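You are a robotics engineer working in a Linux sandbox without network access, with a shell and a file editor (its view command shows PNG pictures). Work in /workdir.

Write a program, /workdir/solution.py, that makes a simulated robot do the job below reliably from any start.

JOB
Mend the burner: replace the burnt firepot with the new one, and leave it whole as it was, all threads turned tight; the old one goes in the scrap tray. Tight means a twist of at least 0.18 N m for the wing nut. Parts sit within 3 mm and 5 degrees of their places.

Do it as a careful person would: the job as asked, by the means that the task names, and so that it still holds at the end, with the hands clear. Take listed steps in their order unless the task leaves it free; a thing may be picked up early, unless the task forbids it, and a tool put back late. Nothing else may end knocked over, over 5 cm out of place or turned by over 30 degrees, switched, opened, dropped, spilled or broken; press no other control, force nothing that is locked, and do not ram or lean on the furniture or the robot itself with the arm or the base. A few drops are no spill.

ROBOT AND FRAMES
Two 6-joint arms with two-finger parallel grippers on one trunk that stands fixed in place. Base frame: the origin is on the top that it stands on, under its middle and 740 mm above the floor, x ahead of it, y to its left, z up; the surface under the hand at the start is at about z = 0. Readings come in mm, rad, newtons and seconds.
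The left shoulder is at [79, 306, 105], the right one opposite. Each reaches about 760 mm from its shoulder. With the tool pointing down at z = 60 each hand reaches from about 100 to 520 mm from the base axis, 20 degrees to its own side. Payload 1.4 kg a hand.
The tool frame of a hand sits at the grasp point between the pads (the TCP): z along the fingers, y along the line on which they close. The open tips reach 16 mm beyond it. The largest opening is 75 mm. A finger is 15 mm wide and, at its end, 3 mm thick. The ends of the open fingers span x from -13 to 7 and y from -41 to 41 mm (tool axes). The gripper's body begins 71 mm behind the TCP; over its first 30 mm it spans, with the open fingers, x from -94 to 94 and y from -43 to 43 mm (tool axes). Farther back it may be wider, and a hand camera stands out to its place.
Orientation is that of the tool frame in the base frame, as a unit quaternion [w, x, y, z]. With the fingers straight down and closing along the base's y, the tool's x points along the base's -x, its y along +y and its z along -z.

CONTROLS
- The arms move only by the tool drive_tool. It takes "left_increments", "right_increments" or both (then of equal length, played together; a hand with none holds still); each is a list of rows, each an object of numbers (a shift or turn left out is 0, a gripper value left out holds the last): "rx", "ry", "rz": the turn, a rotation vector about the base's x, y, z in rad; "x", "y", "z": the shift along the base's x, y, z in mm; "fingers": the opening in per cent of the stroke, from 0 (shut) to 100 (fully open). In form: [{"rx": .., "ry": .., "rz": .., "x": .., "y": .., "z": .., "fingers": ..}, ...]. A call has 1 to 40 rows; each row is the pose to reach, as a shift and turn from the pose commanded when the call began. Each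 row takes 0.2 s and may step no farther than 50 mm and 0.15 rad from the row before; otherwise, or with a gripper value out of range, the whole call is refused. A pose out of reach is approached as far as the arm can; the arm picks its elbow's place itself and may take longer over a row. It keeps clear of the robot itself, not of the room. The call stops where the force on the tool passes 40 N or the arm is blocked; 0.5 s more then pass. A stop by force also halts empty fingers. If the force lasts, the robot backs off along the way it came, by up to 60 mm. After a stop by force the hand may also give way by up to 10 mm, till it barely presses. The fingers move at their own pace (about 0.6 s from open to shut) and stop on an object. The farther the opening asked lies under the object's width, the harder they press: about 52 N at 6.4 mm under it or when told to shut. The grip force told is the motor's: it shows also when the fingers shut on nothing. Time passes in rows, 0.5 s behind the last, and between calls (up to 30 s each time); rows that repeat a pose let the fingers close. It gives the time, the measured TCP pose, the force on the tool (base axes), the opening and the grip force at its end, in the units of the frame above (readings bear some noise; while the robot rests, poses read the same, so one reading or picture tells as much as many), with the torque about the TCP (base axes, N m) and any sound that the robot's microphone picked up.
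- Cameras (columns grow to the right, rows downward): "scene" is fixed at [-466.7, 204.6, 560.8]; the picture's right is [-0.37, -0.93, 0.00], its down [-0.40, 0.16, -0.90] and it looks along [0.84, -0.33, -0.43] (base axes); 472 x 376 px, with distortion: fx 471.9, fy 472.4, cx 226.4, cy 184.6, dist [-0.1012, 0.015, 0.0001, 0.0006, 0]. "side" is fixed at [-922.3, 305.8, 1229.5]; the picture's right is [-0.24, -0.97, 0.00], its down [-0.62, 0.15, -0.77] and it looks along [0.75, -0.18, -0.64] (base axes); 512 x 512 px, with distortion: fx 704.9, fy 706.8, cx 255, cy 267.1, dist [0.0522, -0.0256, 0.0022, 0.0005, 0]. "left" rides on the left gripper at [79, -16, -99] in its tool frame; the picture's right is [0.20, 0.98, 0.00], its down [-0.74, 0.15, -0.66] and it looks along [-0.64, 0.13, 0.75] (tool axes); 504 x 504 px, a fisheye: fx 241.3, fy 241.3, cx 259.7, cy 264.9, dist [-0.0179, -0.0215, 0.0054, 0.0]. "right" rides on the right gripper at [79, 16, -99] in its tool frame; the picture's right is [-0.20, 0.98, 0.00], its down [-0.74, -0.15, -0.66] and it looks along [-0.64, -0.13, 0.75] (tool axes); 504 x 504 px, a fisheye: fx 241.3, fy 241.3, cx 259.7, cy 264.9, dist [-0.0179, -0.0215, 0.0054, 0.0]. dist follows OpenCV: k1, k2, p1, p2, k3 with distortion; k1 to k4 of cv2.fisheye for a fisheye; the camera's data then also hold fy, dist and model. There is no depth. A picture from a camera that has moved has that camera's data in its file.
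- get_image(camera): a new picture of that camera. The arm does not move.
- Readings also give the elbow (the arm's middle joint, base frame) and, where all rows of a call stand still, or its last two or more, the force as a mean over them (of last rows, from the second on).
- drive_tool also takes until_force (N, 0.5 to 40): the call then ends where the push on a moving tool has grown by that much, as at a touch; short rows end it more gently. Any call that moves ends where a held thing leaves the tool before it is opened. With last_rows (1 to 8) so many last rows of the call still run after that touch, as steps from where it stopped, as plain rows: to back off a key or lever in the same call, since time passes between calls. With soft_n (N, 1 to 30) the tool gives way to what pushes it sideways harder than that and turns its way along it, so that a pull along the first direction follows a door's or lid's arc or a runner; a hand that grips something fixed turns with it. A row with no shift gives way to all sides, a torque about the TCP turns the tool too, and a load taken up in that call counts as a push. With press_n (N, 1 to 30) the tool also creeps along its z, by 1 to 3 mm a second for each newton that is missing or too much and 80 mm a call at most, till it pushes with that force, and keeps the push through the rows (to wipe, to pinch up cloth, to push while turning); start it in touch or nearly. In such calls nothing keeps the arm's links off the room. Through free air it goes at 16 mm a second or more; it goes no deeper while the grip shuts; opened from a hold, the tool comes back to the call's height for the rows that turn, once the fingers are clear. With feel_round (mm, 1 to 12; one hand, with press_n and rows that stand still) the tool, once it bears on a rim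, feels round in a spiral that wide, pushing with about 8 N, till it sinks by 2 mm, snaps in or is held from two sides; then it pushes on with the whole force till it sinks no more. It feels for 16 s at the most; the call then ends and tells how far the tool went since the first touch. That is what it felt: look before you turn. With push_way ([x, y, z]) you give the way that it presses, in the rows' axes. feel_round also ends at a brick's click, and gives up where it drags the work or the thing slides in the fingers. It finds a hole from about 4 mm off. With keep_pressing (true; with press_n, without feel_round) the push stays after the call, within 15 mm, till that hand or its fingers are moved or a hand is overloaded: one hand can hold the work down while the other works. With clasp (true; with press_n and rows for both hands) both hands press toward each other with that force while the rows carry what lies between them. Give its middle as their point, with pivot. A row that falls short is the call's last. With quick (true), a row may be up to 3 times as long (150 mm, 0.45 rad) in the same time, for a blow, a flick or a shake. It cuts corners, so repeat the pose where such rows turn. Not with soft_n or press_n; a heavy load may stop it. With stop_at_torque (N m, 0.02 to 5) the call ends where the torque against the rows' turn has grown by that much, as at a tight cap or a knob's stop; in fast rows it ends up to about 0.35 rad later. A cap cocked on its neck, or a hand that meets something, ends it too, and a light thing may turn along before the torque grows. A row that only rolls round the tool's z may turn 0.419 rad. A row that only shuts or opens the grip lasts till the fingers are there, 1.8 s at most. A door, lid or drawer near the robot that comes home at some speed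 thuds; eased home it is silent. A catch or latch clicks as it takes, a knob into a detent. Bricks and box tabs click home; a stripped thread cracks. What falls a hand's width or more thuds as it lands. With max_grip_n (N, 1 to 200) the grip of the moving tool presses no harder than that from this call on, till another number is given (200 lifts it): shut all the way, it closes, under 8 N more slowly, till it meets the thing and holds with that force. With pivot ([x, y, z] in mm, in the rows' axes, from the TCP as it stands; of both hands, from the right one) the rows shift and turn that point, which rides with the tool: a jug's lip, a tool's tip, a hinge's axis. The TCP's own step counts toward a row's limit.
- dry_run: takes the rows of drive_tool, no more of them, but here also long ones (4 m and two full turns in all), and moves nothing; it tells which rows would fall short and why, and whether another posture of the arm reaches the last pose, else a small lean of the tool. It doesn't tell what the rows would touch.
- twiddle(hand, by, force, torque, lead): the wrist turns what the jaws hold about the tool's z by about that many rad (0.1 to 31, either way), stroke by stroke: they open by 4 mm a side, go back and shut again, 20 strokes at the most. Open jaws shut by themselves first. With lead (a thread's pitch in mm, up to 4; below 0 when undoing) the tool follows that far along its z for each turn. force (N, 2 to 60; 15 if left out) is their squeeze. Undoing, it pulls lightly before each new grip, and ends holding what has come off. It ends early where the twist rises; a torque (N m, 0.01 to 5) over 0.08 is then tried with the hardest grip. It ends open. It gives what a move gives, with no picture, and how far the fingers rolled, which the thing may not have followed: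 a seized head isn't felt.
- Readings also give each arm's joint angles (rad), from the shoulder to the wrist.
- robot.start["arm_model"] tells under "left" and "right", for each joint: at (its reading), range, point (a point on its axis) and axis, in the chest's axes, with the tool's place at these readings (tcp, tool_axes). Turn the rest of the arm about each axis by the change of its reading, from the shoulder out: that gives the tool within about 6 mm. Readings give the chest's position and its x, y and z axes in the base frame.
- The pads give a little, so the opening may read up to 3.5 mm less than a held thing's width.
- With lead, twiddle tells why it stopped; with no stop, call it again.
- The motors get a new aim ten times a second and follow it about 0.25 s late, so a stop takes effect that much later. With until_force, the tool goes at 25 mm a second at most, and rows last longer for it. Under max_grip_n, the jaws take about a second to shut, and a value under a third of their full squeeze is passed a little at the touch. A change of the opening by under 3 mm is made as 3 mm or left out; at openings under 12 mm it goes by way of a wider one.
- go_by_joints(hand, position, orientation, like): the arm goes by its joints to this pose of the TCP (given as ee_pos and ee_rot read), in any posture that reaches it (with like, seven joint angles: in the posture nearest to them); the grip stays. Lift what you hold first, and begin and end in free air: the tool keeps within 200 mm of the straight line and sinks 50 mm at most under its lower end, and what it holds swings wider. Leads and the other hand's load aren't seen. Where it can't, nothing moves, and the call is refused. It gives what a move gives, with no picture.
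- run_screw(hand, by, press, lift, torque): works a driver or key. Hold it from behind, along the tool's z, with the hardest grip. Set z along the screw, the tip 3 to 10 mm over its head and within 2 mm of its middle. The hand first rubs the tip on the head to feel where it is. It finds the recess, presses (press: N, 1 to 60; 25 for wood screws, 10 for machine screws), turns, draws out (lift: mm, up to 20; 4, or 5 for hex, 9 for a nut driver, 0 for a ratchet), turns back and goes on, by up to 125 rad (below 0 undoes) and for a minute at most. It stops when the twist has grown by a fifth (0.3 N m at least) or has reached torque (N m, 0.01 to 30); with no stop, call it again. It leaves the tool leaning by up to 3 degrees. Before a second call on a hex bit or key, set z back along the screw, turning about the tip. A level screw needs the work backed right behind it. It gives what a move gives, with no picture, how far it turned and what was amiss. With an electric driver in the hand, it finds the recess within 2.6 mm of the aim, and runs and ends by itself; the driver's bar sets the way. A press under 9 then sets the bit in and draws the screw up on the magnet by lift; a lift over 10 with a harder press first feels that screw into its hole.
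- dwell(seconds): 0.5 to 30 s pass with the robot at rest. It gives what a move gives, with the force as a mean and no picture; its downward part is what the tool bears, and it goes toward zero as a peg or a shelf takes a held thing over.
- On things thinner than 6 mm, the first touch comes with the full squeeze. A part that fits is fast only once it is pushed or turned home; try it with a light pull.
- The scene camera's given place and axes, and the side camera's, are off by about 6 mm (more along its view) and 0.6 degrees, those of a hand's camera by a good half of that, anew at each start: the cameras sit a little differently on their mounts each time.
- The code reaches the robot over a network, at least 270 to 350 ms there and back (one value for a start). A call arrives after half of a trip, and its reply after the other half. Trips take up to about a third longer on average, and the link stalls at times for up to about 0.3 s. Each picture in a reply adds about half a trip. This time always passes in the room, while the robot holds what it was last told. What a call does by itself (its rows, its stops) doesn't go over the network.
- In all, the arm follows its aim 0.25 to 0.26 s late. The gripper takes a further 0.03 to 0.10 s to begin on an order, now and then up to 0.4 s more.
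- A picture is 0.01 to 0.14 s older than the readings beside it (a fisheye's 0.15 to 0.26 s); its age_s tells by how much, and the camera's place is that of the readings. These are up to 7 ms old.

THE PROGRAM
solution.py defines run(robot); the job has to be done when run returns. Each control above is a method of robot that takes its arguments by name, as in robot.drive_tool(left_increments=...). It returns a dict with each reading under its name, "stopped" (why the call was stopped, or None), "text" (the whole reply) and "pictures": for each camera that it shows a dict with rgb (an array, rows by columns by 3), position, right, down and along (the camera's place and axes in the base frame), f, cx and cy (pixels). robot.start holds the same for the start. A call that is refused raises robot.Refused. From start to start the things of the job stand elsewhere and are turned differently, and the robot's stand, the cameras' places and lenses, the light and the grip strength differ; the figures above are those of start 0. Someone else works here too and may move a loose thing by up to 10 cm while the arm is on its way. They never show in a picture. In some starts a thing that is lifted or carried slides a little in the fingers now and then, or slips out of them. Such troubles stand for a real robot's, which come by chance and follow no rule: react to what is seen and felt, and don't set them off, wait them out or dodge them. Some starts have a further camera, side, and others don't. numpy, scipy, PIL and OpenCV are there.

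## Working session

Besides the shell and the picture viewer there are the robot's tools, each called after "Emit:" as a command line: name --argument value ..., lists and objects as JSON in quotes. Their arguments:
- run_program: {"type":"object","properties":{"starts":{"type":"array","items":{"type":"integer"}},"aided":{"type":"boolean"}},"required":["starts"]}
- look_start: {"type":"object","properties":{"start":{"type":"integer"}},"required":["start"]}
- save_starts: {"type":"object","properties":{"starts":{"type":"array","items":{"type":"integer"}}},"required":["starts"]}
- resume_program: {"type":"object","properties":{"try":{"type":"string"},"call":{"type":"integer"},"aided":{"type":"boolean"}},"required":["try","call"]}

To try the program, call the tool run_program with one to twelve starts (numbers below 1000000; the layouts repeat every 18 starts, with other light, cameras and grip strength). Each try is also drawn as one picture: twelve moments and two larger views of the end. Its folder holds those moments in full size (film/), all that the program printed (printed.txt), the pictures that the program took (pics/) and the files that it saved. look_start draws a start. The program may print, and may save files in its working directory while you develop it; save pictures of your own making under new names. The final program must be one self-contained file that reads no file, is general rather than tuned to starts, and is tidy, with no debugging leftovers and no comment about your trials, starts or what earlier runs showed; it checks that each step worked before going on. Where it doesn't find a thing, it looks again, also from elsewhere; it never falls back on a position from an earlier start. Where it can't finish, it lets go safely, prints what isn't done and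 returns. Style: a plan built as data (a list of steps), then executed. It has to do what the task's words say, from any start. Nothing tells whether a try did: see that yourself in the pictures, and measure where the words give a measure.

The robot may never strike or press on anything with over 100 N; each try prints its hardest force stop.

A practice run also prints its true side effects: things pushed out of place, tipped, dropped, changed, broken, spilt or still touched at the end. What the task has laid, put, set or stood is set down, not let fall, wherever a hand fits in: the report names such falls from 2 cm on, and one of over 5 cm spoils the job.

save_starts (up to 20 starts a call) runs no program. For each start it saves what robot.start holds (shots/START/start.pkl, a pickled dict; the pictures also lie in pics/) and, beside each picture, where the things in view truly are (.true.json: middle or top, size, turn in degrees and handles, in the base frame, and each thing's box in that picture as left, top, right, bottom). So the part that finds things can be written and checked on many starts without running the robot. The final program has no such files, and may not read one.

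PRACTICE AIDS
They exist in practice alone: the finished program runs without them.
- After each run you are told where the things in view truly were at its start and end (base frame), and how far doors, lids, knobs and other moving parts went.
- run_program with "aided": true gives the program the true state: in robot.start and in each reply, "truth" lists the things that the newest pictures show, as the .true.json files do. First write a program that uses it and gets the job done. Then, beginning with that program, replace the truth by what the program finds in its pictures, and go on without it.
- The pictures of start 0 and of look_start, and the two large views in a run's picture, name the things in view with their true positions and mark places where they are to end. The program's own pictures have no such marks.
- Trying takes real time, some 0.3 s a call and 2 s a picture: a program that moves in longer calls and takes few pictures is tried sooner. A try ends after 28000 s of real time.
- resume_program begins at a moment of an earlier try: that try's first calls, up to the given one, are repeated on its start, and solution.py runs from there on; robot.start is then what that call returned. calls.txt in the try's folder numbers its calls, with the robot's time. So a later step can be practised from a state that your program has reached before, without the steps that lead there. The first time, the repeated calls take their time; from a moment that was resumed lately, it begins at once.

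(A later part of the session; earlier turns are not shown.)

```bash
cd /workdir; cat src/c_*.py src/d_*.py src/e_*.py
```

```text
# ---------------------------------------------------------------- the arms' geometry

JOINT_AXES = (2, 1, 1, 1, 0, 2)
JOINT_STEPS = np.array([[0, 0, 0], [20, 0, 0], [0, 0, 264], [245, 0, 60], [0, 0, -74], [0, 0, 0.0]])
TCP_STEP = np.array([-44, 0, -166.3])
JOINT_ZEROS = np.array([0, 0, 1, 1, 1, 0]) * np.pi / 2

# Balls that cover the arm, as link, x, y, z and radius; link 6 is the tool.
ARM_BALLS = np.array(
    [[1, 0, 0, z, 43] for z in (30, 90, 150, 210, 264)] + [[2, x, 0, 58, 43] for x in (20, 75, 130, 190, 245)]
    + [[3, 0, 0, -60, 46], [3, 45, 0, -74, 42], [3, 70, 0, -74, 42]]
    + [[6, -44, 0, -135, 40], [6, -44, 0, -98, 40], [6, 10, 0, -122, 14], [6, 45, 0, -113, 14], [6, 79, 0, -104, 24]]
    + [[6, x, y, -76, 21] for x in (-78, -44, -10) for y in (-32, 0, 32)], float)

# Balls that cover a finger, in rows from its tip to its root; y counts from its pad.
FINGER_ROWS = [(14.5, -4.5, 1.5, 3), (6, -11.5, 2.3, 4), (-3, -18.5, 3, 5), (-13, -26.5, 3.8, 5), (-23, -35, 6, 4),
               (-33, -43, 8, 4), (-45, -53, 10, 4), (-61, -68, 15, 3)]
FINGER_BALLS = np.array([[x, radius, z, radius] for z, back, radius, count in FINGER_ROWS
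                         for x in np.linspace(back + radius, 7.7 - radius, count)])


def finger_balls(opening):
    one = FINGER_BALLS + [0, opening / 2, 0, 0]
    return np.vstack([one, one * [1, -1, 1, 1]])


class Linkage:
    """One arm's kinematics; its six angles turn about the base's z, y, y, y, x and z when all are zero."""

    def __init__(self, start, side):
        model = start["arm_model"][side]
        self.foot = frame(start["chest position"], np.array(start["chest axes"], float).T) @ frame(
            np.r_[model["point"][0][:2], 0])
        mirror = np.sign(model["axis"][0][2])
        self.signs = np.array([mirror, 1, 1, 1, -mirror, -mirror])
        self.low, self.high = np.sort([self.angles(ends) for ends in np.array(model["range"]).T], 0)

    def angles(self, readings):
        return (np.delete(np.array(readings, float), 2) - JOINT_ZEROS) * self.signs

    def links(self, angles):
        """The frame of each joint, then the tool's, for one posture or an array of them."""
        out = [self.foot]
        for step, axis, angle in zip(JOINT_STEPS, JOINT_AXES, np.moveaxis(angles, -1, 0)):
            i, j = (axis + 1) % 3, (axis + 2) % 3
            link = np.tile(frame(step), np.shape(angle) + (1, 1))
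            link[..., i, i] = link[..., j, j] = np.cos(angle)
            link[..., j, i], link[..., i, j] = np.sin(angle), -np.sin(angle)
            out.append(out[-1] @ link)
        return np.stack(out[1:] + [out[-1] @ frame(TCP_STEP, DOWN)], -3)

    def tool(self, angles):
        return self.links(angles)[..., 6, :, :]

    def solve(self, pose):
        """The angles for a tool pose, elbow up, and the room that is left to the arm's full stretch."""
        local = inv(self.foot) @ pose
        axes = local[:3, :3] @ DOWN
        wrist = local[:3, 3] - axes @ TCP_STEP
        swing = np.arctan2(wrist[1], wrist[0])
        rest = spin(-swing) @ axes
        pitch = np.arctan2(rest[0, 2], rest[2, 2])
        out = np.hypot(wrist[0], wrist[1]) - JOINT_STEPS[1, 0] - JOINT_STEPS[4, 2] * np.sin(pitch)
        up = wrist[2] - JOINT_STEPS[4, 2] * np.cos(pitch)
        upper, lower, span = norm(JOINT_STEPS[2]), norm(JOINT_STEPS[3]), np.hypot(out, up)
        bend = np.arccos(np.clip((span ** 2 - upper ** 2 - lower ** 2) / (2 * upper * lower), -1, 1))
        shoulder = np.arctan2(out, up) - np.arctan2(lower * np.sin(bend), upper + lower * np.cos(bend))
        elbow = bend - np.arctan2(JOINT_STEPS[3, 0], JOINT_STEPS[3, 2])
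        angles = np.array([swing, shoulder, elbow, pitch - shoulder - elbow,
                           -np.arcsin(np.clip(rest[1, 2], -1, 1)), np.arctan2(rest[1, 0], rest[1, 1])])
        return angles, (upper + lower - 5 - span) / 200

    def rates(self, angles, point):
        """How a point of the tool's frame shifts, and how the tool turns, with each joint."""
        links = self.links(angles)
        axes = links[np.arange(6), :3, JOINT_AXES]
        return np.vstack([np.cross(axes, carry(links[6], point) - links[:6, :3, 3]).T, axes.T])

    def room(self, angles):
        return np.minimum(angles - self.low, self.high - angles).min(-1)

    def outreach(self, angles):
        """How far the wrist is in front of the arm's foot."""
        links = self.links(angles)
        return ((links[..., 4, :3, 3] - links[..., 0, :3, 3]) * links[..., 0, :3, 0]).sum(-1)

    def balls(self, angles, balls):
        """The middles of these balls at one posture or an array of them."""
        links = self.links(angles)[..., balls[:, 0].astype(int), :3, :]
        return np.einsum("...nij,nj->...ni", links[..., :3], balls[:, 1:4]) + links[..., 3]
# ---------------------------------------------------------------- the things of the job (mm)

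BASE_TOP, POT_SEAT, BAR_SEAT, NUT_SEAT, STUD_TOP, STUD_X = 50.0, 22.0, 82.0, 87.0, 95.0, 68.0
POT_HEIGHT, TRAY_FLOOR, PAD, PITCH = 60.0, 4.0, 10.0, 1.0
LEAFLET_FOOT, LEAFLET_CARD = (420.0, 193.0), np.array([[-96.5, 0.0], [46.0, 264.0]])


def base_shape():
    """The burner's base with its pocket, the pillars, the studs, and room for its air tube on either side."""
    shape = Shape().solid(block(180, 104, 0, POT_SEAT), drawn=False)
    shape.edges = Shape().solid(block(180, 104, 0, BASE_TOP)).edges
    shape.loop(ring(84.5, 48.4, 0, BASE_TOP + 0.2))
    for side in (-1, 1):
        x = side * STUD_X
        shape.solid(block(180, 28, 0, BASE_TOP) + [0, side * 38, 0], drawn=False)
        shape.solid(block(48, 104, 0, BASE_TOP) + [side * 66, 0, 0], drawn=False)
        shape.solid(block(36, 32, 6, 43) + [0, side * 66, 0], drawn=False)
        shape.solid(rod(7.8, BASE_TOP, BAR_SEAT, 6) + [x, 0, 0], sharp=1.3)
        shape.solid(rod(2.5, BAR_SEAT, STUD_TOP, 8) + [x, 0, 0], drawn=False)
    return shape


def pot_shape():
    shape = Shape().solid(block(90, 54, 28, POT_HEIGHT, 8)).solid(block(80, 44, 0, 28, 4))
    shape.loop(ring(84, 48, 6, POT_HEIGHT + 0.2))
    return shape


def bar_shape():
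    shape = Shape().solid(block(164, 28, 0, 5))
    shape.solid(np.vstack([ring(52, 24, 0, 5.1), ring(32, 24, 0, 20)]), sharp=0.6)
    for x, z in itertools.product((-STUD_X, STUD_X), (-0.2, 5.2)):
        shape.loop(disc(4, z, 8) + [x, 0, 0])
    return shape


def finger_shape(gap):
    """Both fingers at this opening and the gripper's body, in the tool's frame."""
    shape = Shape(2.0)
    for side in (-1, 1):
        def at(*points):
            return (np.array(points, float) + [0, gap / 2, 0]) * [1, side, 1]
        tip = [[7, 0.1, 15], [7.5, 2.8, 15], [-3.6, 0.1, 15], [-3.6, 2.8, 15]]
        knee = [[7.7, 0, -13], [7.8, 7.6, -13], [-16.3, 0.1, 0.5], [-28, 1, -13], [-24, 7, -13]]
        root = [[8, 0, -43], [7.9, 19.9, -42.6], [-43.5, 2, -29.5], [-66, 2, -56], [-60, 25, -56], [8, 27, -60],
                [8, 0, -60]]
        shape.solid(at(*tip, *knee), drawn=False)
        shape.solid(at(*knee, *root), drawn=False)
        shape.solid(at([8, 0, -58], [8, 28, -58], [-66, 0, -56], [-66, 28, -56], [-20, 0, -90], [-20, 26, -90],
                       [-66, 0, -90]), drawn=False)
        for a, b in ((tip[0], tip[1]), (tip[1], knee[1]), (knee[1], root[1])):
            shape.edge(*at(a, b))
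        for a, b in ((tip[0], tip[2]), (tip[2], knee[2]), (knee[2], root[2])):
            shape.edge(*at(a, b), faces=[[-0.7, 0, 0.7], [0, -side, 0]])
    shape.solid(block(84, 100, -200, -66) - [44, 0, 0], drawn=False)
    return shape


def nut_shape():
    shape = Shape(1.5).solid(np.vstack([disc(7.0, 0), disc(7.4, 10.8)]))
    shape.loop(disc(3.75, 10.8, 12))
    wing = [(5.5, 1), (12.2, 5.4), (18.7, 14.7), (17.3, 21.2), (14.7, 22.4), (9.7, 21.4), (5.5, 8.7)]
    for side in (-1, 1):
        shape.solid([[side * r, y, z] for r, z in wing for y in (-2.0, 2.0)], sharp=1.3)
    return shape


def tray_shape():
    shape = Shape(4.0).solid(block(124, 94, 0, TRAY_FLOOR, 8), drawn=False)
    shape.edges = Shape(4.0).solid(block(130, 100, 0, 20.5, 11), sharp=np.pi).edges
    shape.loop(ring(126, 96, 10, 22))
    return shape


def leaflet_shape():
    """A card that leans back on two ribs, over a flat foot."""
    shape = Shape().solid([[x, y + back, z] for x in (-210, 210) for y, z in LEAFLET_CARD for back in (0, 3)], drawn=False)
    return shape.solid([[x, y, z] for x in (-128, 128) for y, z in ((-90, 2), (80, 2), (5, 183))], drawn=False)


def stand_shape():
    """The mast between the arms, and the arms' feet."""
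    shape = Shape().solid(rod(52, 0, 125, 8), drawn=False)
    shape.solid(np.vstack([disc(26, 100, 8), disc(26, 650, 8) - [185, 0, 0]]), drawn=False)
    for y in (-300, 300):
        shape.solid(block(90, 210, 0, 6) + [60, y, 0], drawn=False)
        shape.solid(rod(48, 0, 100, 8) + [60, y, 0], drawn=False)
    return shape
# ---------------------------------------------------------------- what is known

class Trouble(Exception):
    """A step didn't go as planned."""


class Belief:
    """A Kalman filter; its users each own a part of the mean."""

    def __init__(self):
        self.mean, self.cover = np.zeros(0), np.zeros((0, 0))

    def add(self, spread):
        self.mean = np.r_[self.mean, np.zeros(len(spread))]
        self.cover = block_diag(self.cover, np.diag(np.square(spread)))
        return np.arange(len(self.mean))[-len(spread):]

    def loosen(self, part, cover):
        self.cover[np.ix_(part, part)] += cover

    def fade(self, part, keep, spread):
        """Forget a share of what is known of a part whose own spread is given."""
        self.mean[part] *= keep
        self.cover[part] *= keep
        self.cover[:, part] *= keep
        self.loosen(part, np.diag(np.square(spread)) * (1 - keep ** 2))

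    def slope(self, pose_at, part):
        """How a pose that depends on this part of the mean changes with it."""
        pose, slope = pose_at(self.mean), np.zeros((6, len(self.mean)))
        for i in part:
            slope[:, i] = apart(pose, pose_at(self.mean + 1e-4 * (np.arange(len(self.mean)) == i))) * 1e4
        return slope

    def surprise(self, slope, off, noise):
        return off @ np.linalg.solve(slope @ self.cover @ slope.T + noise, off)

    def learn(self, slope, off, noise):
        gain = self.cover @ slope.T @ np.linalg.inv(slope @ self.cover @ slope.T + noise)
        self.mean = self.mean + gain @ off
        self.cover = self.cover - gain @ slope @ self.cover
        self.cover = (self.cover + self.cover.T) / 2


# ---------------------------------------------------------------- one arm, its hand and its camera

FRICTION = np.array([0.0045, 0.011, 0.009, 0.005, 0.006, 0.007])
SOFTNESS = np.array([0, 0.04, 0.054, 0.25, 0.25, 0.25]) / 1000
BIAS, DRIFT = np.full(6, 0.004), np.array([1.0] * 3 + [0.003] * 3)
BACKLASH = np.array([0.003, 0.0008, 0.0005, 0.001, 0.0013, 0.001])
JITTER = np.array([0.6] * 3 + [0.002] * 3)
ERRORS = np.r_[np.radians([1.3, 1.1, 1.0, 1.8, 1.6, 2.5]), 1.0, 0.6, 1.2, [0.003] * 3]
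STROKE = 75.0


def paced(count):
    """Shares of a way for rows that start and end gently; none is longer than 1 / count."""
    steps = np.r_[0.4, 0.75, np.ones(max(count - 2, 0)), 0.65, 0.3] if count > 2 else np.ones(count)
    return np.cumsum(steps) / steps.sum()


class Hand:
    """Moves one arm and keeps an estimate of where its fingers truly are.

    The shared belief holds what sets the true tool apart from the read one: an offset for each joint,
    a fixed step at the tool, and a step that changes with the posture. The hand's own belief holds what sets
    the readings apart from the commands, friction aside: a bias for each joint, a drift of the commanded
    pose, and the sag under a load."""

    def __init__(self, robot, side, belief):
        self.robot, self.side, self.belief = robot, side, belief
        self.linkage = Linkage(robot.start, side)
        self.geared = self.linkage.angles(robot.start[side + "_joint angles"])
        self.take(robot.start)
        self.command = self.linkage.tool(self.angles)
        self.opening = self.gap
        self.load = None
        self.barred = []
        self.servo = Belief()
        self.bias, self.drift, heft = self.servo.add(BIAS), self.servo.add(DRIFT), self.servo.add([0.3])
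        self.servo.mean[heft] = 1.0
        self.mount = inv(self.command) @ Picture(robot.start["pictures"][side]).pose
        self.part = belief.add(np.r_[ERRORS, JITTER])
        belief.mean[self.part[[2, 3, 6]]] = -0.01, 0.015, -0.7

    def take(self, reply):
        self.angles = self.linkage.angles(reply[self.side + "_joint angles"])
        self.geared = np.clip(self.geared, self.angles - BACKLASH, self.angles + BACKLASH)
        self.force = np.array(reply[self.side + "_force"], float)
        self.torque = np.array(reply[self.side + "_ft_torque"], float)
        self.gap = float(reply[self.side + "_finger_gap"])

    def pose_at(self, mean, angles=None):
        errors = mean[self.part]
        angles = self.geared if angles is None else angles
        return nudged(self.linkage.tool(angles + errors[:6]), errors[6:12] + errors[12:])

    @property
    def tool(self):
        return self.pose_at(self.belief.mean)

    @property
    def burden(self):
        """Balls that cover the load, in the tool's frame."""
        return self.load.load(self.load.local) if self.load else None

    def solve(self, pose):
        """The readings at which the tool truly has this pose, and their distance from the joints' ends."""
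        errors = self.belief.mean[self.part]
        angles, stretch = self.linkage.solve(pose @ inv(nudged(np.eye(4), errors[6:12] + errors[12:])))
        angles = angles - errors[:6]
        barred = [np.abs(angles - posture)[:4].max() - 0.25 for posture in self.barred]
        return angles, min(self.linkage.room(angles), stretch, *barred)

    def leaning(self, pose, most=1.0, room=0.04):
        """The pose, leant outward about the pads as little as gives the joints this room, or else the most room."""
        pads, tried = carry(pose, PAD * UP), []
        about = np.cross(unit((pads - self.linkage.foot[:3, 3]) * [1, 1, 0]), UP)
        for lean in np.arange(0, most ** 0.5, 0.04) ** 2:
            leant = frame(pads, turn(about * lean) @ pose[:3, :3]) @ frame(-PAD * UP)
            left = self.solve(leant)[1]
            if left > room:
                return leant
            tried.append((min(left, 0.01) - 0.1 * lean, leant))
        return max(tried, key=first)[1]

    def posture(self, pose):
        """The readings for a pose, or for the nearest one that the arm can take."""
        return self.solve(self.leaning(pose, 0.3, 0.01))[0]

    def balls(self, angles, opening=None, load=None):
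        """Middles and radii of the balls that cover arm, fingers and load, at one posture or an array of them."""
        at_tool = np.vstack([finger_balls(self.gap if opening is None else opening)] + ([] if load is None else [load]))
        balls = np.vstack([ARM_BALLS, np.c_[np.full(len(at_tool), 6), at_tool]])
        return self.linkage.balls(angles + self.belief.mean[self.part[:6]], balls), balls[:, 4]

    # -- moving

    def sag_slope(self, angles):
        """How the readings' lag behind their aims depends on the hand's own belief, at this posture."""
        weight, middle = (self.load.weight, carry(self.load.local, self.load.middle)) if self.load else (0, UP)
        levers = self.linkage.rates(angles, middle)[2]
        return np.c_[np.eye(6), np.linalg.pinv(self.linkage.rates(angles, np.zeros(3))), -weight * SOFTNESS * levers]

    def sag(self, angles):
        return np.clip(self.sag_slope(angles) @ self.servo.mean, -0.08, 0.08)

    def aims(self, goals):
        """Joint aims that lead past these goals by the joints' friction, and the readings expected at the end."""
        last, lead = self.angles, self.linkage.solve(self.command)[0] + self.sag(self.angles) - self.angles
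        lead = np.clip(lead, -1.4 * FRICTION, 1.4 * FRICTION)
        aims, geared = [], self.geared
        for goal in np.clip(goals, self.linkage.low, self.linkage.high):
            moving, way = np.abs(goal - geared) > 0.0012, np.sign(goal - geared)
            lead = np.where(moving, way * FRICTION, lead * 0.5)
            geared, last = np.where(moving, goal, geared), np.where(moving, goal + way * BACKLASH, last)
            aims.append(np.clip(last + lead - self.sag(last), self.linkage.low + 0.004, self.linkage.high - 0.004))
        return aims, last

    def send(self, poses, opening=None, quick=False, **options):
        """Command these poses, one to a row where the step allows it; tells why the call stopped, or None."""
        rows, last = [], self.command
        for pose in poses:
            step = apart(last, pose)
            count = int(max(norm(step[:3]) / 49, norm(step[3:]) / 0.147) / (3 if quick else 1)) + 1
            rows += [between(last, pose, (k + 1) / count) for k in range(count)]
            last = pose
        if opening is not None:
            self.opening = opening
        if quick:
            options["quick"] = True
        for start in range(0, len(rows), 40):
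            increments = []
            for pose in rows[start:start + 40]:
                step = np.r_[pose[:3, 3] - self.command[:3, 3], turn_of(pose[:3, :3] @ self.command[:3, :3].T)]
                increments.append(dict(zip(("x", "y", "z", "rx", "ry", "rz"), map(float, step))))
                if opening is not None:
                    increments[-1]["fingers"] = float(np.clip(100 * opening / STROKE, 0, 100))
            reply = self.robot.drive_tool(**{self.side + "_increments": increments}, **options)
            self.take(reply)
            self.command = pose
            if "robot's body" in reply["text"]:
                self.barred.append(self.linkage.solve(last)[0])
            if reply["stopped"] or "out of reach" in reply["text"]:
                self.servo.fade(self.drift, 0.0, 3 * DRIFT)
                sag = self.sag(self.angles) if self.load and self.holds(self.load) else np.zeros(6)
                self.command = self.linkage.tool(self.angles - sag + np.clip(sag, -FRICTION, FRICTION))
                return reply["stopped"] or "held back from a pose out of reach"
        return None

    def drive(self, goals, opening=None, free=True, wait=0, **options):
        """Lead the readings along joint goals; in free air, learn from where they end."""
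        before = self.angles
        moved = np.abs(goals[-1] - before) @ [1, 1, 1, 0.5, 0.5, 0.3]
        self.servo.fade(self.bias, np.exp(-3.7 * moved), BIAS)
        aims, expected = self.aims(goals)
        stopped = self.send([self.command] * wait + list(self.linkage.tool(np.array(aims))), opening, **options)
        lag = self.linkage.rates(self.angles, np.zeros(3))[:3] @ (self.angles - expected)
        if free and not stopped and norm(np.r_[lag[:2], max(lag[2], 0)]) > 10:
            stopped = "blocked"
        elif free and not stopped:
            noise = np.where(np.abs(expected - before) > 0.001, 0.002, 0.006)
            self.servo.learn(self.sag_slope(self.angles), np.clip(self.angles - expected, -0.02, 0.02), np.diag(noise ** 2))
        self.belief.fade(self.part[12:], np.exp(-np.sqrt(20 * moved)), JITTER)
        self.belief.loosen(self.part[:12], np.diag(0.001 * moved * ERRORS ** 2))
        return stopped

    def line(self, pose, step=30.0):
        """Joint goals along the straight way to a pose."""
        origin = self.tool
        way = apart(origin, pose)
        count = int(max(norm(way[:3]) / step, norm(way[3:]) / 0.11)) + 1
        return [self.posture(between(origin, pose, share)) for share in paced(count)]

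    def arc(self, origin, goal, step=42.0, swing=0.25):
        """Joint goals along the even turn of all joints from one posture to another."""
        poses = self.linkage.tool(np.linspace(origin, goal, 9))
        steps = np.array([apart(a, b) for a, b in zip(poses, poses[1:])]) * 8
        count = max(np.linalg.norm(steps[:, :3], axis=1).max() / step, np.linalg.norm(steps[:, 3:], axis=1).max() / swing)
        return [origin + (goal - origin) * share for share in paced(int(count) + 1)]

    def miss(self, pose):
        """How far the tool is from a pose, in mm; its height counts less than its place and turn."""
        tool = self.tool
        return norm(np.r_[(pose[:3, 3] - tool[:3, 3]) * [1, 1, 0.5], 45 * apart(tool, pose)[3:]])

    def go(self, goals, opening=None, **options):
        stopped = self.drive(goals, opening, **options)
        if stopped:
            raise Trouble("the %s arm was %s" % (self.side, stopped))

    def reach(self, pose, within=1.2, step=20.0, tries=4, free=True):
        """Go straight to a pose, and trim till the tool is within so many mm of it."""
        pose = self.leaning(pose, 0.3, 0.01)
        for _ in range(tries):
            if self.miss(pose) < within:
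                return
            self.go(self.line(pose, step), free=free)
        if self.miss(pose) > 5:
            raise Trouble("the %s arm was blocked" % self.side)

    def rise(self, height, step=15.0, free=True):
        pose = (raised if self.load else withdrawn)(self.tool, height)
        self.go(self.line(self.leaning(pose, room=0.02), step), free=free)

    def lower(self, pose, heights):
        """Aim at these heights over a pose, till the tool bears on something; gives the height it is at."""
        for height in heights:
            stopped = self.drive(self.line(raised(pose, height), 5), free=False)
            if stopped or self.tool[2, 3] - pose[2, 3] > height + 5:
                break
        return self.tool[2, 3] - pose[2, 3]

    def grip(self, opening):
        self.send([self.command] * 2, opening)

    def relax(self):
        self.drive([self.geared] * 3, free=False)

    def let_go(self, opening):
        """Neither push nor bear any more, then open."""
        self.load = None
        self.relax()
        self.grip(opening)

    def holds(self, thing):
        return abs(self.gap - thing.width) < 2.5

    # -- looking

    def frame_picture(self, data):
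        """A picture of this hand's camera, tied to the posture and the opening at which it was taken."""
        picture, angles = Picture(data), self.geared
        picture.part = self.part
        picture.pose_at = lambda mean: self.pose_at(mean, angles) @ self.mount
        picture.fingers = finger_shape(self.gap)
        picture.hand = self
        return picture

    def look(self):
        return self.frame_picture(self.robot.get_image(camera=self.side)["pictures"][self.side])

    def find_mount(self, pictures):
        """Set the camera's place on the hand from the fingers in its pictures; tells whether they show clearly."""
        guesses = [frame(depth * UP) @ inv(self.mount) for depth in (-16, -8, 0, 8, 16)]
        fits = [locate(picture, picture.fingers, guesses, doubt(5, 0.2, self.mount[:3, 3]), reach=28, tries=6)
                for picture in pictures if picture.hand is self]
        best = max(fits, key=lambda fit: fit.share)
        if best.share > 0.6:
            self.mount = inv(best.pose)
        return best.share > 0.75
```

```bash
cd /workdir; cat src/f_*.py
```

```text
# ---------------------------------------------------------------- the things and the ways to hold them

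# Where the pads meet and the line on which they close, in the thing's frame; the gap that the thing gives there;
# the opening that clears it; the tool's leans about that line, in degrees. A mere pinch has only gap and opening.
Hold = namedtuple("Hold", "point across width opening leans")

# A way to lie: the thing's tilt about its x and y, its hold then, and the tilt from which it rolls on toward standing.
Lie = namedtuple("Lie", "tilt hold release")

# The tool's pose in a thing's frame, with the hold that it makes.
Grasp = namedtuple("Grasp", "pose hold")

TWIST = np.radians(15)
STEEP = (0, 12, 24, 32, 36, 39, 42, 45)
POT_WALLS = Hold((0, 0, 44), (0, 1, 0), 53.7, 75, (0, 8, 16, 24, 33, 42, 50, 55, 59, 62))
POT_LIES = [Lie((0, 0), POT_WALLS, None),
            Lie((81, 0), Hold((0, 19, 30), (0, 0, 1), 60, 75, (0, 12, 24)), (26, 0)),
            Lie((0, 81), POT_WALLS, (0, 10)),
            Lie((0, 180), POT_WALLS, (0, 100))]
BAR_LIES = [Lie((0, 0), Hold((0, 0, 13.5), (0, 1, 0), 25.5, 53, (0, 8, 16, 24)), None),
            Lie((97, 0), Hold((0, 4, 10), (0, 0, 1), 20, 34, (0, 12, 24)), (45, 0)),
            Lie((180, 0), Hold((0, 0, 1), (0, 1, 0), 27.5, 41, (0, 12, 24)), (122, 0))]
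NUT_WINGS = Hold((0, 0, 15.5), (1, 0, 0), 37, 54, STEEP)
NUT_LIES = [Lie((0, 0), Hold((0, 0, 8.3), (np.sin(TWIST), np.cos(TWIST), 0), 13.5, 41, (0, 4, 8, 12, 16)), None),
            Lie((90, 0), NUT_WINGS, (12, 0)),
            Lie((116, 0), NUT_WINGS, (28, 0)),
            Lie((180, 0), NUT_WINGS, (116, 0))]


def tilted(tilt):
    return turn(np.radians([*tilt, 0]))


def over_table(tool, opening):
    """How far the gripper's body, and the fingers, keep off the table at this pose."""
    return [(carry(tool, balls[:, :3])[:, 2] - balls[:, 3]).min()
            for balls in (ARM_BALLS[ARM_BALLS[:, 0] == 6, 1:], finger_balls(opening))]


class Thing:
    """Something that lies about, or is carried by a holder: a hand or another thing.

    patch is the length, width and height of the top by which it is picked out from the table; top is the
    height at which things can lie on it. A part also has its ways to lie, standing first, the rise by which
    the fingers clear it, and its weight beside a firepot's."""

    def __init__(self, name, shape, belief, patch=None, lies=(), rise=0.0, weight=0.0, top=0.0, red=False, margin=0.0):
        self.name, self.shape, self.belief, self.patch, self.lies = name, shape, belief, patch, lies
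        self.rise, self.weight, self.top, self.red, self.margin = rise, weight, top, red, margin
        self.part = belief.add(np.zeros(6))
        self.corners = np.vstack(shape.corners)
        self.low, self.high = self.corners.min(0), self.corners.max(0)
        self.middle = (self.low + self.high) / 2
        sides = [np.linspace(a, b, int((b - a) / 24) + 2) for a, b in zip(self.low + 2, self.high - 2)]
        self.points = np.array(list(itertools.product(*sides)))
        self.looks = []
        self.lie, self.width = (lies[0], lies[0].hold.width) if lies else (None, None)
        self.set(None, np.eye(4))
        self.found = False

    def set(self, holder, pose, shift=0.0, tilt=0.0):
        """Note that it now has this pose in the holder's frame (None: the base's), give or take mm and degrees."""
        self.holder, self.found, self.seen_from = holder, True, None
        self.anchor = frame(PAD * UP if isinstance(holder, Hand) else pose[:3, 3])
        self.offset = inv(self.anchor) @ pose
        self.slack = np.sqrt(np.diag(doubt(shift, tilt)))
        self.belief.fade(self.part, 0.0, self.slack)

    def lose(self):
        """Keep its pose only as the last one known."""
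        self.set(None, self.pose)
        self.found = False

    def loosen(self, shift, tilt):
        """Grow less sure of its pose, along and about the holder's axes."""
        self.belief.loosen(self.part, doubt(shift, tilt))

    def pose_at(self, mean):
        pose = nudged(self.anchor, mean[self.part]) @ self.offset
        return self.holder.pose_at(mean) @ pose if self.holder else pose

    @property
    def pose(self):
        return self.pose_at(self.belief.mean)

    @property
    def local(self):
        """Its pose in the frame of its holder."""
        return nudged(self.anchor, self.belief.mean[self.part]) @ self.offset

    @property
    def place(self):
        return carry(self.pose, self.middle)

    @property
    def underside(self):
        return carry(self.pose, self.corners)[:, 2].min()

    @property
    def known(self):
        return self.holder.known if isinstance(self.holder, Thing) else self.found

    @property
    def held(self):
        return isinstance(self.holder, Hand)

    @property
    def standing(self):
        return not self.lies or self.lie is self.lies[0]

    @property
    def grasp(self):
        """The grasp by which a hand holds it."""
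        return Grasp(inv(self.local), self.lie.hold)

    def resting(self, tilt):
        """Its pose at this tilt, touching the table under the origin."""
        axes = tilted(tilt)
        return frame([*-(axes @ self.middle)[:2], -(self.corners @ axes[2]).min()], axes)

    def grasps(self, lie):
        """The grasps, each with a cost, for this way to lie; the fingertips keep off what it lies on."""
        hold, up = lie.hold, tilted(lie.tilt)[2]
        leans = np.radians(np.unique(np.r_[hold.leans, np.negative(hold.leans)]))
        for across, lean in itertools.product(np.outer([1, -1], hold.across), leans):
            along = turn(across * lean) @ unit(across * (up @ across) - up)
            for shift in (0, -22, 22) if hold is POT_WALLS and abs(lean) > 0.9 else (0,):
                pose = frame(hold.point - PAD * along + [shift, 0, 0], np.c_[np.cross(across, along), across, along])
                lift = max(0.8 - over_table(self.resting(lie.tilt) @ pose, hold.opening)[1], 0)
                if lift < 6:
                    yield 3.5 * abs(lean) / leans[-1] + abs(shift) / 10, Grasp(frame(lift * up) @ pose, hold)

    def pinches(self):
        """Grasps from above, each with a cost, that shut on whatever part of it lies between the fingers."""
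        pose = self.pose
        for yaw, lean, shift in itertools.product(np.arange(12) * np.pi / 6, (0, -0.35, 0.35, -0.7, 0.7), (0, -0.55, 0.55)):
            tool = frame(carry(pose, self.middle + [shift * self.high[0], 0, 0]),
                         spin(yaw_of(pose) + yaw) @ turn([0, lean, 0]) @ DOWN)
            edges = carry(inv(tool) @ pose, self.shape.edges[:, :3])
            edges = edges[np.abs(edges[:, 0]) < 9]
            low, high = edges.min(0), edges.max(0)
            width = high[1] - low[1]
            if width < STROKE - 10:
                tool = tool @ frame([0, low[1] + width / 2, min(high[2], low[2] + 25) - 16])
                tool = raised(tool, max(self.underside + 0.8 - over_table(tool, width)[1], 0))
                yield (2 * abs(lean) + 5 * abs(shift) + 3 * abs(np.sin(2 * yaw)),
                       Grasp(inv(pose) @ tool, Hold(None, None, width, width + 10, None)))

    def load(self, offset):
        """Balls that cover it in the tool's frame."""
        return np.c_[carry(offset, self.points), np.full(len(self.points), 3.0)]

    def distance(self, points):
        """About how far these points lie from it."""
        local = carry(inv(self.pose), points).astype(np.float32)
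        outside = np.linalg.norm(np.maximum(np.maximum(self.low - local, local - self.high), 0), axis=-1)
        close = outside < 110
        inner = [(local[close] @ planes[:, :3].T + planes[:, 3]).max(-1) for planes in self.shape.solids]
        outside[close] = np.where(outside[close] > 0, np.maximum(np.min(inner, 0), outside[close]), np.min(inner, 0))
        return outside - self.margin


# ---------------------------------------------------------------- the room between the things

def high_posture(swing, roll=0.0, shoulder=-0.1):
    """The hand well above all things, leaning outward."""
    return np.array([swing, shoulder, -0.55 - shoulder, -0.08, 0.0, roll])


class Room:
    """Finds ways for the arms past the things and past each other."""

    def __init__(self, hands, things):
        self.hands, self.things = hands, things
        self.random = np.random.default_rng(0)

    def other(self, hand):
        return self.hands[hand is self.hands[0]]

    def rest(self, hand):
        return high_posture(0.15 * np.sign(hand.linkage.foot[1, 3]), shoulder=-0.35)

    def obstacles(self, but=()):
        return [thing for thing in self.things if thing.known and not thing.held and thing not in but]

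    def gaps(self, hand, middles, radii, things, parked=True):
        """How far each ball of a hand keeps from these things, from the other arm and from its own."""
        other = self.other(hand)
        theirs, sizes = (part[1:len(ARM_BALLS) + 4:2] for part in other.balls(self.rest(other) if parked else other.angles))
        gaps = (np.linalg.norm(middles[..., None, :] - theirs, axis=-1) - sizes).min(-1) - 25
        for thing in things:
            gaps[..., 2:] = np.minimum(gaps[..., 2:], thing.distance(middles[..., 2:, :]))
        own = np.linalg.norm(middles[..., 13:, None, :] - middles[..., None, :4, :], axis=-1) - radii[:4] - 35
        gaps[..., 13:] = np.minimum(gaps[..., 13:], own.min(-1))
        return gaps - radii

    def clearance(self, hand, angles, parked=True):
        """At each posture, the least gap to anything, and the least height over the table."""
        middles, radii = hand.balls(angles, load=hand.burden)
        heights = (middles[..., 2:, 2] - radii[2:]).min(-1)
        return np.minimum(self.gaps(hand, middles, radii, self.obstacles(), parked).min(-1), heights), heights

    def hidden(self, hand, tool, thing):
        """The share of a thing that other things hide from a hand's camera at this pose of its tool."""
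        points = carry(thing.pose, thing.shape.edges[::5, :3])
        eye = carry(tool, hand.mount[:3, 3])
        others = [other for other in self.obstacles([thing]) if other.holder is not thing]
        return np.any([other.shape.hides(carry(inv(other.pose), eye), carry(inv(other.pose), points)) for other in others], 0).mean()

    def effort(self, hand, poses, opening, thing, support=None, load=None):
        """How awkward it is to work on a thing at these tool poses; infinite where one is out of reach or blocked.

        The fingers may come close to the table, to the support and to what is on that."""
        postures, room = [], np.inf
        for pose in poses:
            angles, left = hand.solve(pose)
            if left < 0.015:
                return np.inf
            postures.append(angles)
            room = min(room, left)
        near = [other for other in self.obstacles([thing]) if support and support in (other, other.holder)]
        middles, radii = hand.balls(np.array(postures), opening, load)
        wide = self.gaps(hand, middles, radii, self.obstacles(near + [thing])).min(0)
        close = np.min([middles[..., 2]] + [other.distance(middles) for other in near], (0, 1)) - radii
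        arm, fingers = slice(2, len(ARM_BALLS)), slice(len(ARM_BALLS), len(ARM_BALLS) + 2 * len(FINGER_BALLS))
        gap, rub = min(wide.min(), close[arm].min()), -1.5 - min(wide[fingers].min(), close[fingers].min())
        if gap < -8 or rub > 3:
            return np.inf
        return 25 * max(0.1 - room, 0) + (max(22 - gap, 0) / 9) ** 2 + 5 * max(rub, 0)

    def way(self, hand, goal, parked=True):
        """Postures from here to the goal, joined by even turns of the joints, and the least gap on the way."""
        origin = hand.angles
        shares = np.linspace(0, 1, 17)[1:, None]

        def judge(vias):
            ends = np.concatenate([np.tile(origin, (len(vias), 1, 1)), vias, np.tile(goal, (len(vias), 1, 1))], 1)
            steps = np.diff(ends, axis=1)
            postures = ends[:, :-1, None] + steps[:, :, None] * shares
            gaps, heights = self.clearance(hand, postures, parked)
            lengths = np.linalg.norm(steps * [350, 350, 300, 220, 150, 80], axis=-1)
            risks = (np.maximum(28 - gaps, 0) / 9) ** 3 + np.maximum(75 - heights, 0) / 30
            risks += bool(hand.load) * np.maximum(heights - 130, 0) / 40
            risks += np.maximum(80 - hand.linkage.outreach(postures), 0)
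            costs = (lengths * (1 + risks.mean(-1))).sum(-1)
            best = costs.argmin()
            return vias[best], gaps[best].min(), heights[best].max()

        def lifted(angles, height, back=0):
            pose = hand.pose_at(hand.belief.mean, angles)
            return hand.solve(hand.leaning(frame(spin(angles[0]) @ [-back, 0, height]) @ pose))[0]

        direct = np.linspace(origin, goal, 4)[1:3]
        seeds = [direct] + [[lifted(origin, a), lifted(goal, b)] for a, b in itertools.product((15, 50, 120), repeat=2)]
        seeds += [[lifted(a, *shift), lifted(b, *shift)] for a, b in (direct, (origin, goal))
                  for shift in itertools.product((20, 70), (0, 50, 100))]
        seeds += [[high_posture(q[0], q[5], shoulder) for q in (origin, goal)] for shoulder in (-0.1, -0.5)]
        limits = hand.linkage.low + 0.04, hand.linkage.high - 0.04
        vias, gap, height = judge(np.clip(seeds, *limits))
        enough = min(20, self.clearance(hand, np.array([origin, goal]), parked)[0].min() - 1)
        for spread in (0.3, 0.2, 0.2, 0.1, 0.1, 0.05):
            if gap > enough and (height < 160 or not hand.load):
                break
            tries = vias + self.random.normal(0, spread, (40, 2, 6)) * self.random.random((40, 2, 1)) * [1, 1, 1, 1, 0.6, 2]
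            tries[0] = vias
            vias, gap, height = judge(np.clip(tries, *limits))
        if gap < min(0, enough) - 6:
            raise Trouble("there is no free way for the %s arm" % hand.side)
        return ([] if np.abs(vias - direct).max() < 0.03 else list(vias)) + [goal], gap

    def travel(self, hand, goal, opening=None, parked=True):
        """Move a hand to a posture, after the other one has gone to its rest."""
        if parked:
            self.settle(self.other(hand))
        if opening is not None and abs(opening - hand.opening) > 1:
            hand.grip(opening)
        postures = self.way(hand, goal, parked)[0]
        pace = (26.0, 0.14) if hand.load else (42.0, 0.25)
        goals = [g for a, b in zip([hand.angles] + postures, postures) for g in hand.arc(a, b, *pace)]
        hand.go(goals, quick=hand.load is None)

    def settle(self, hand):
        """Bring a hand to its rest."""
        if np.abs(hand.angles - self.rest(hand)).max() > 0.08:
            self.travel(hand, self.rest(hand), parked=False)
```

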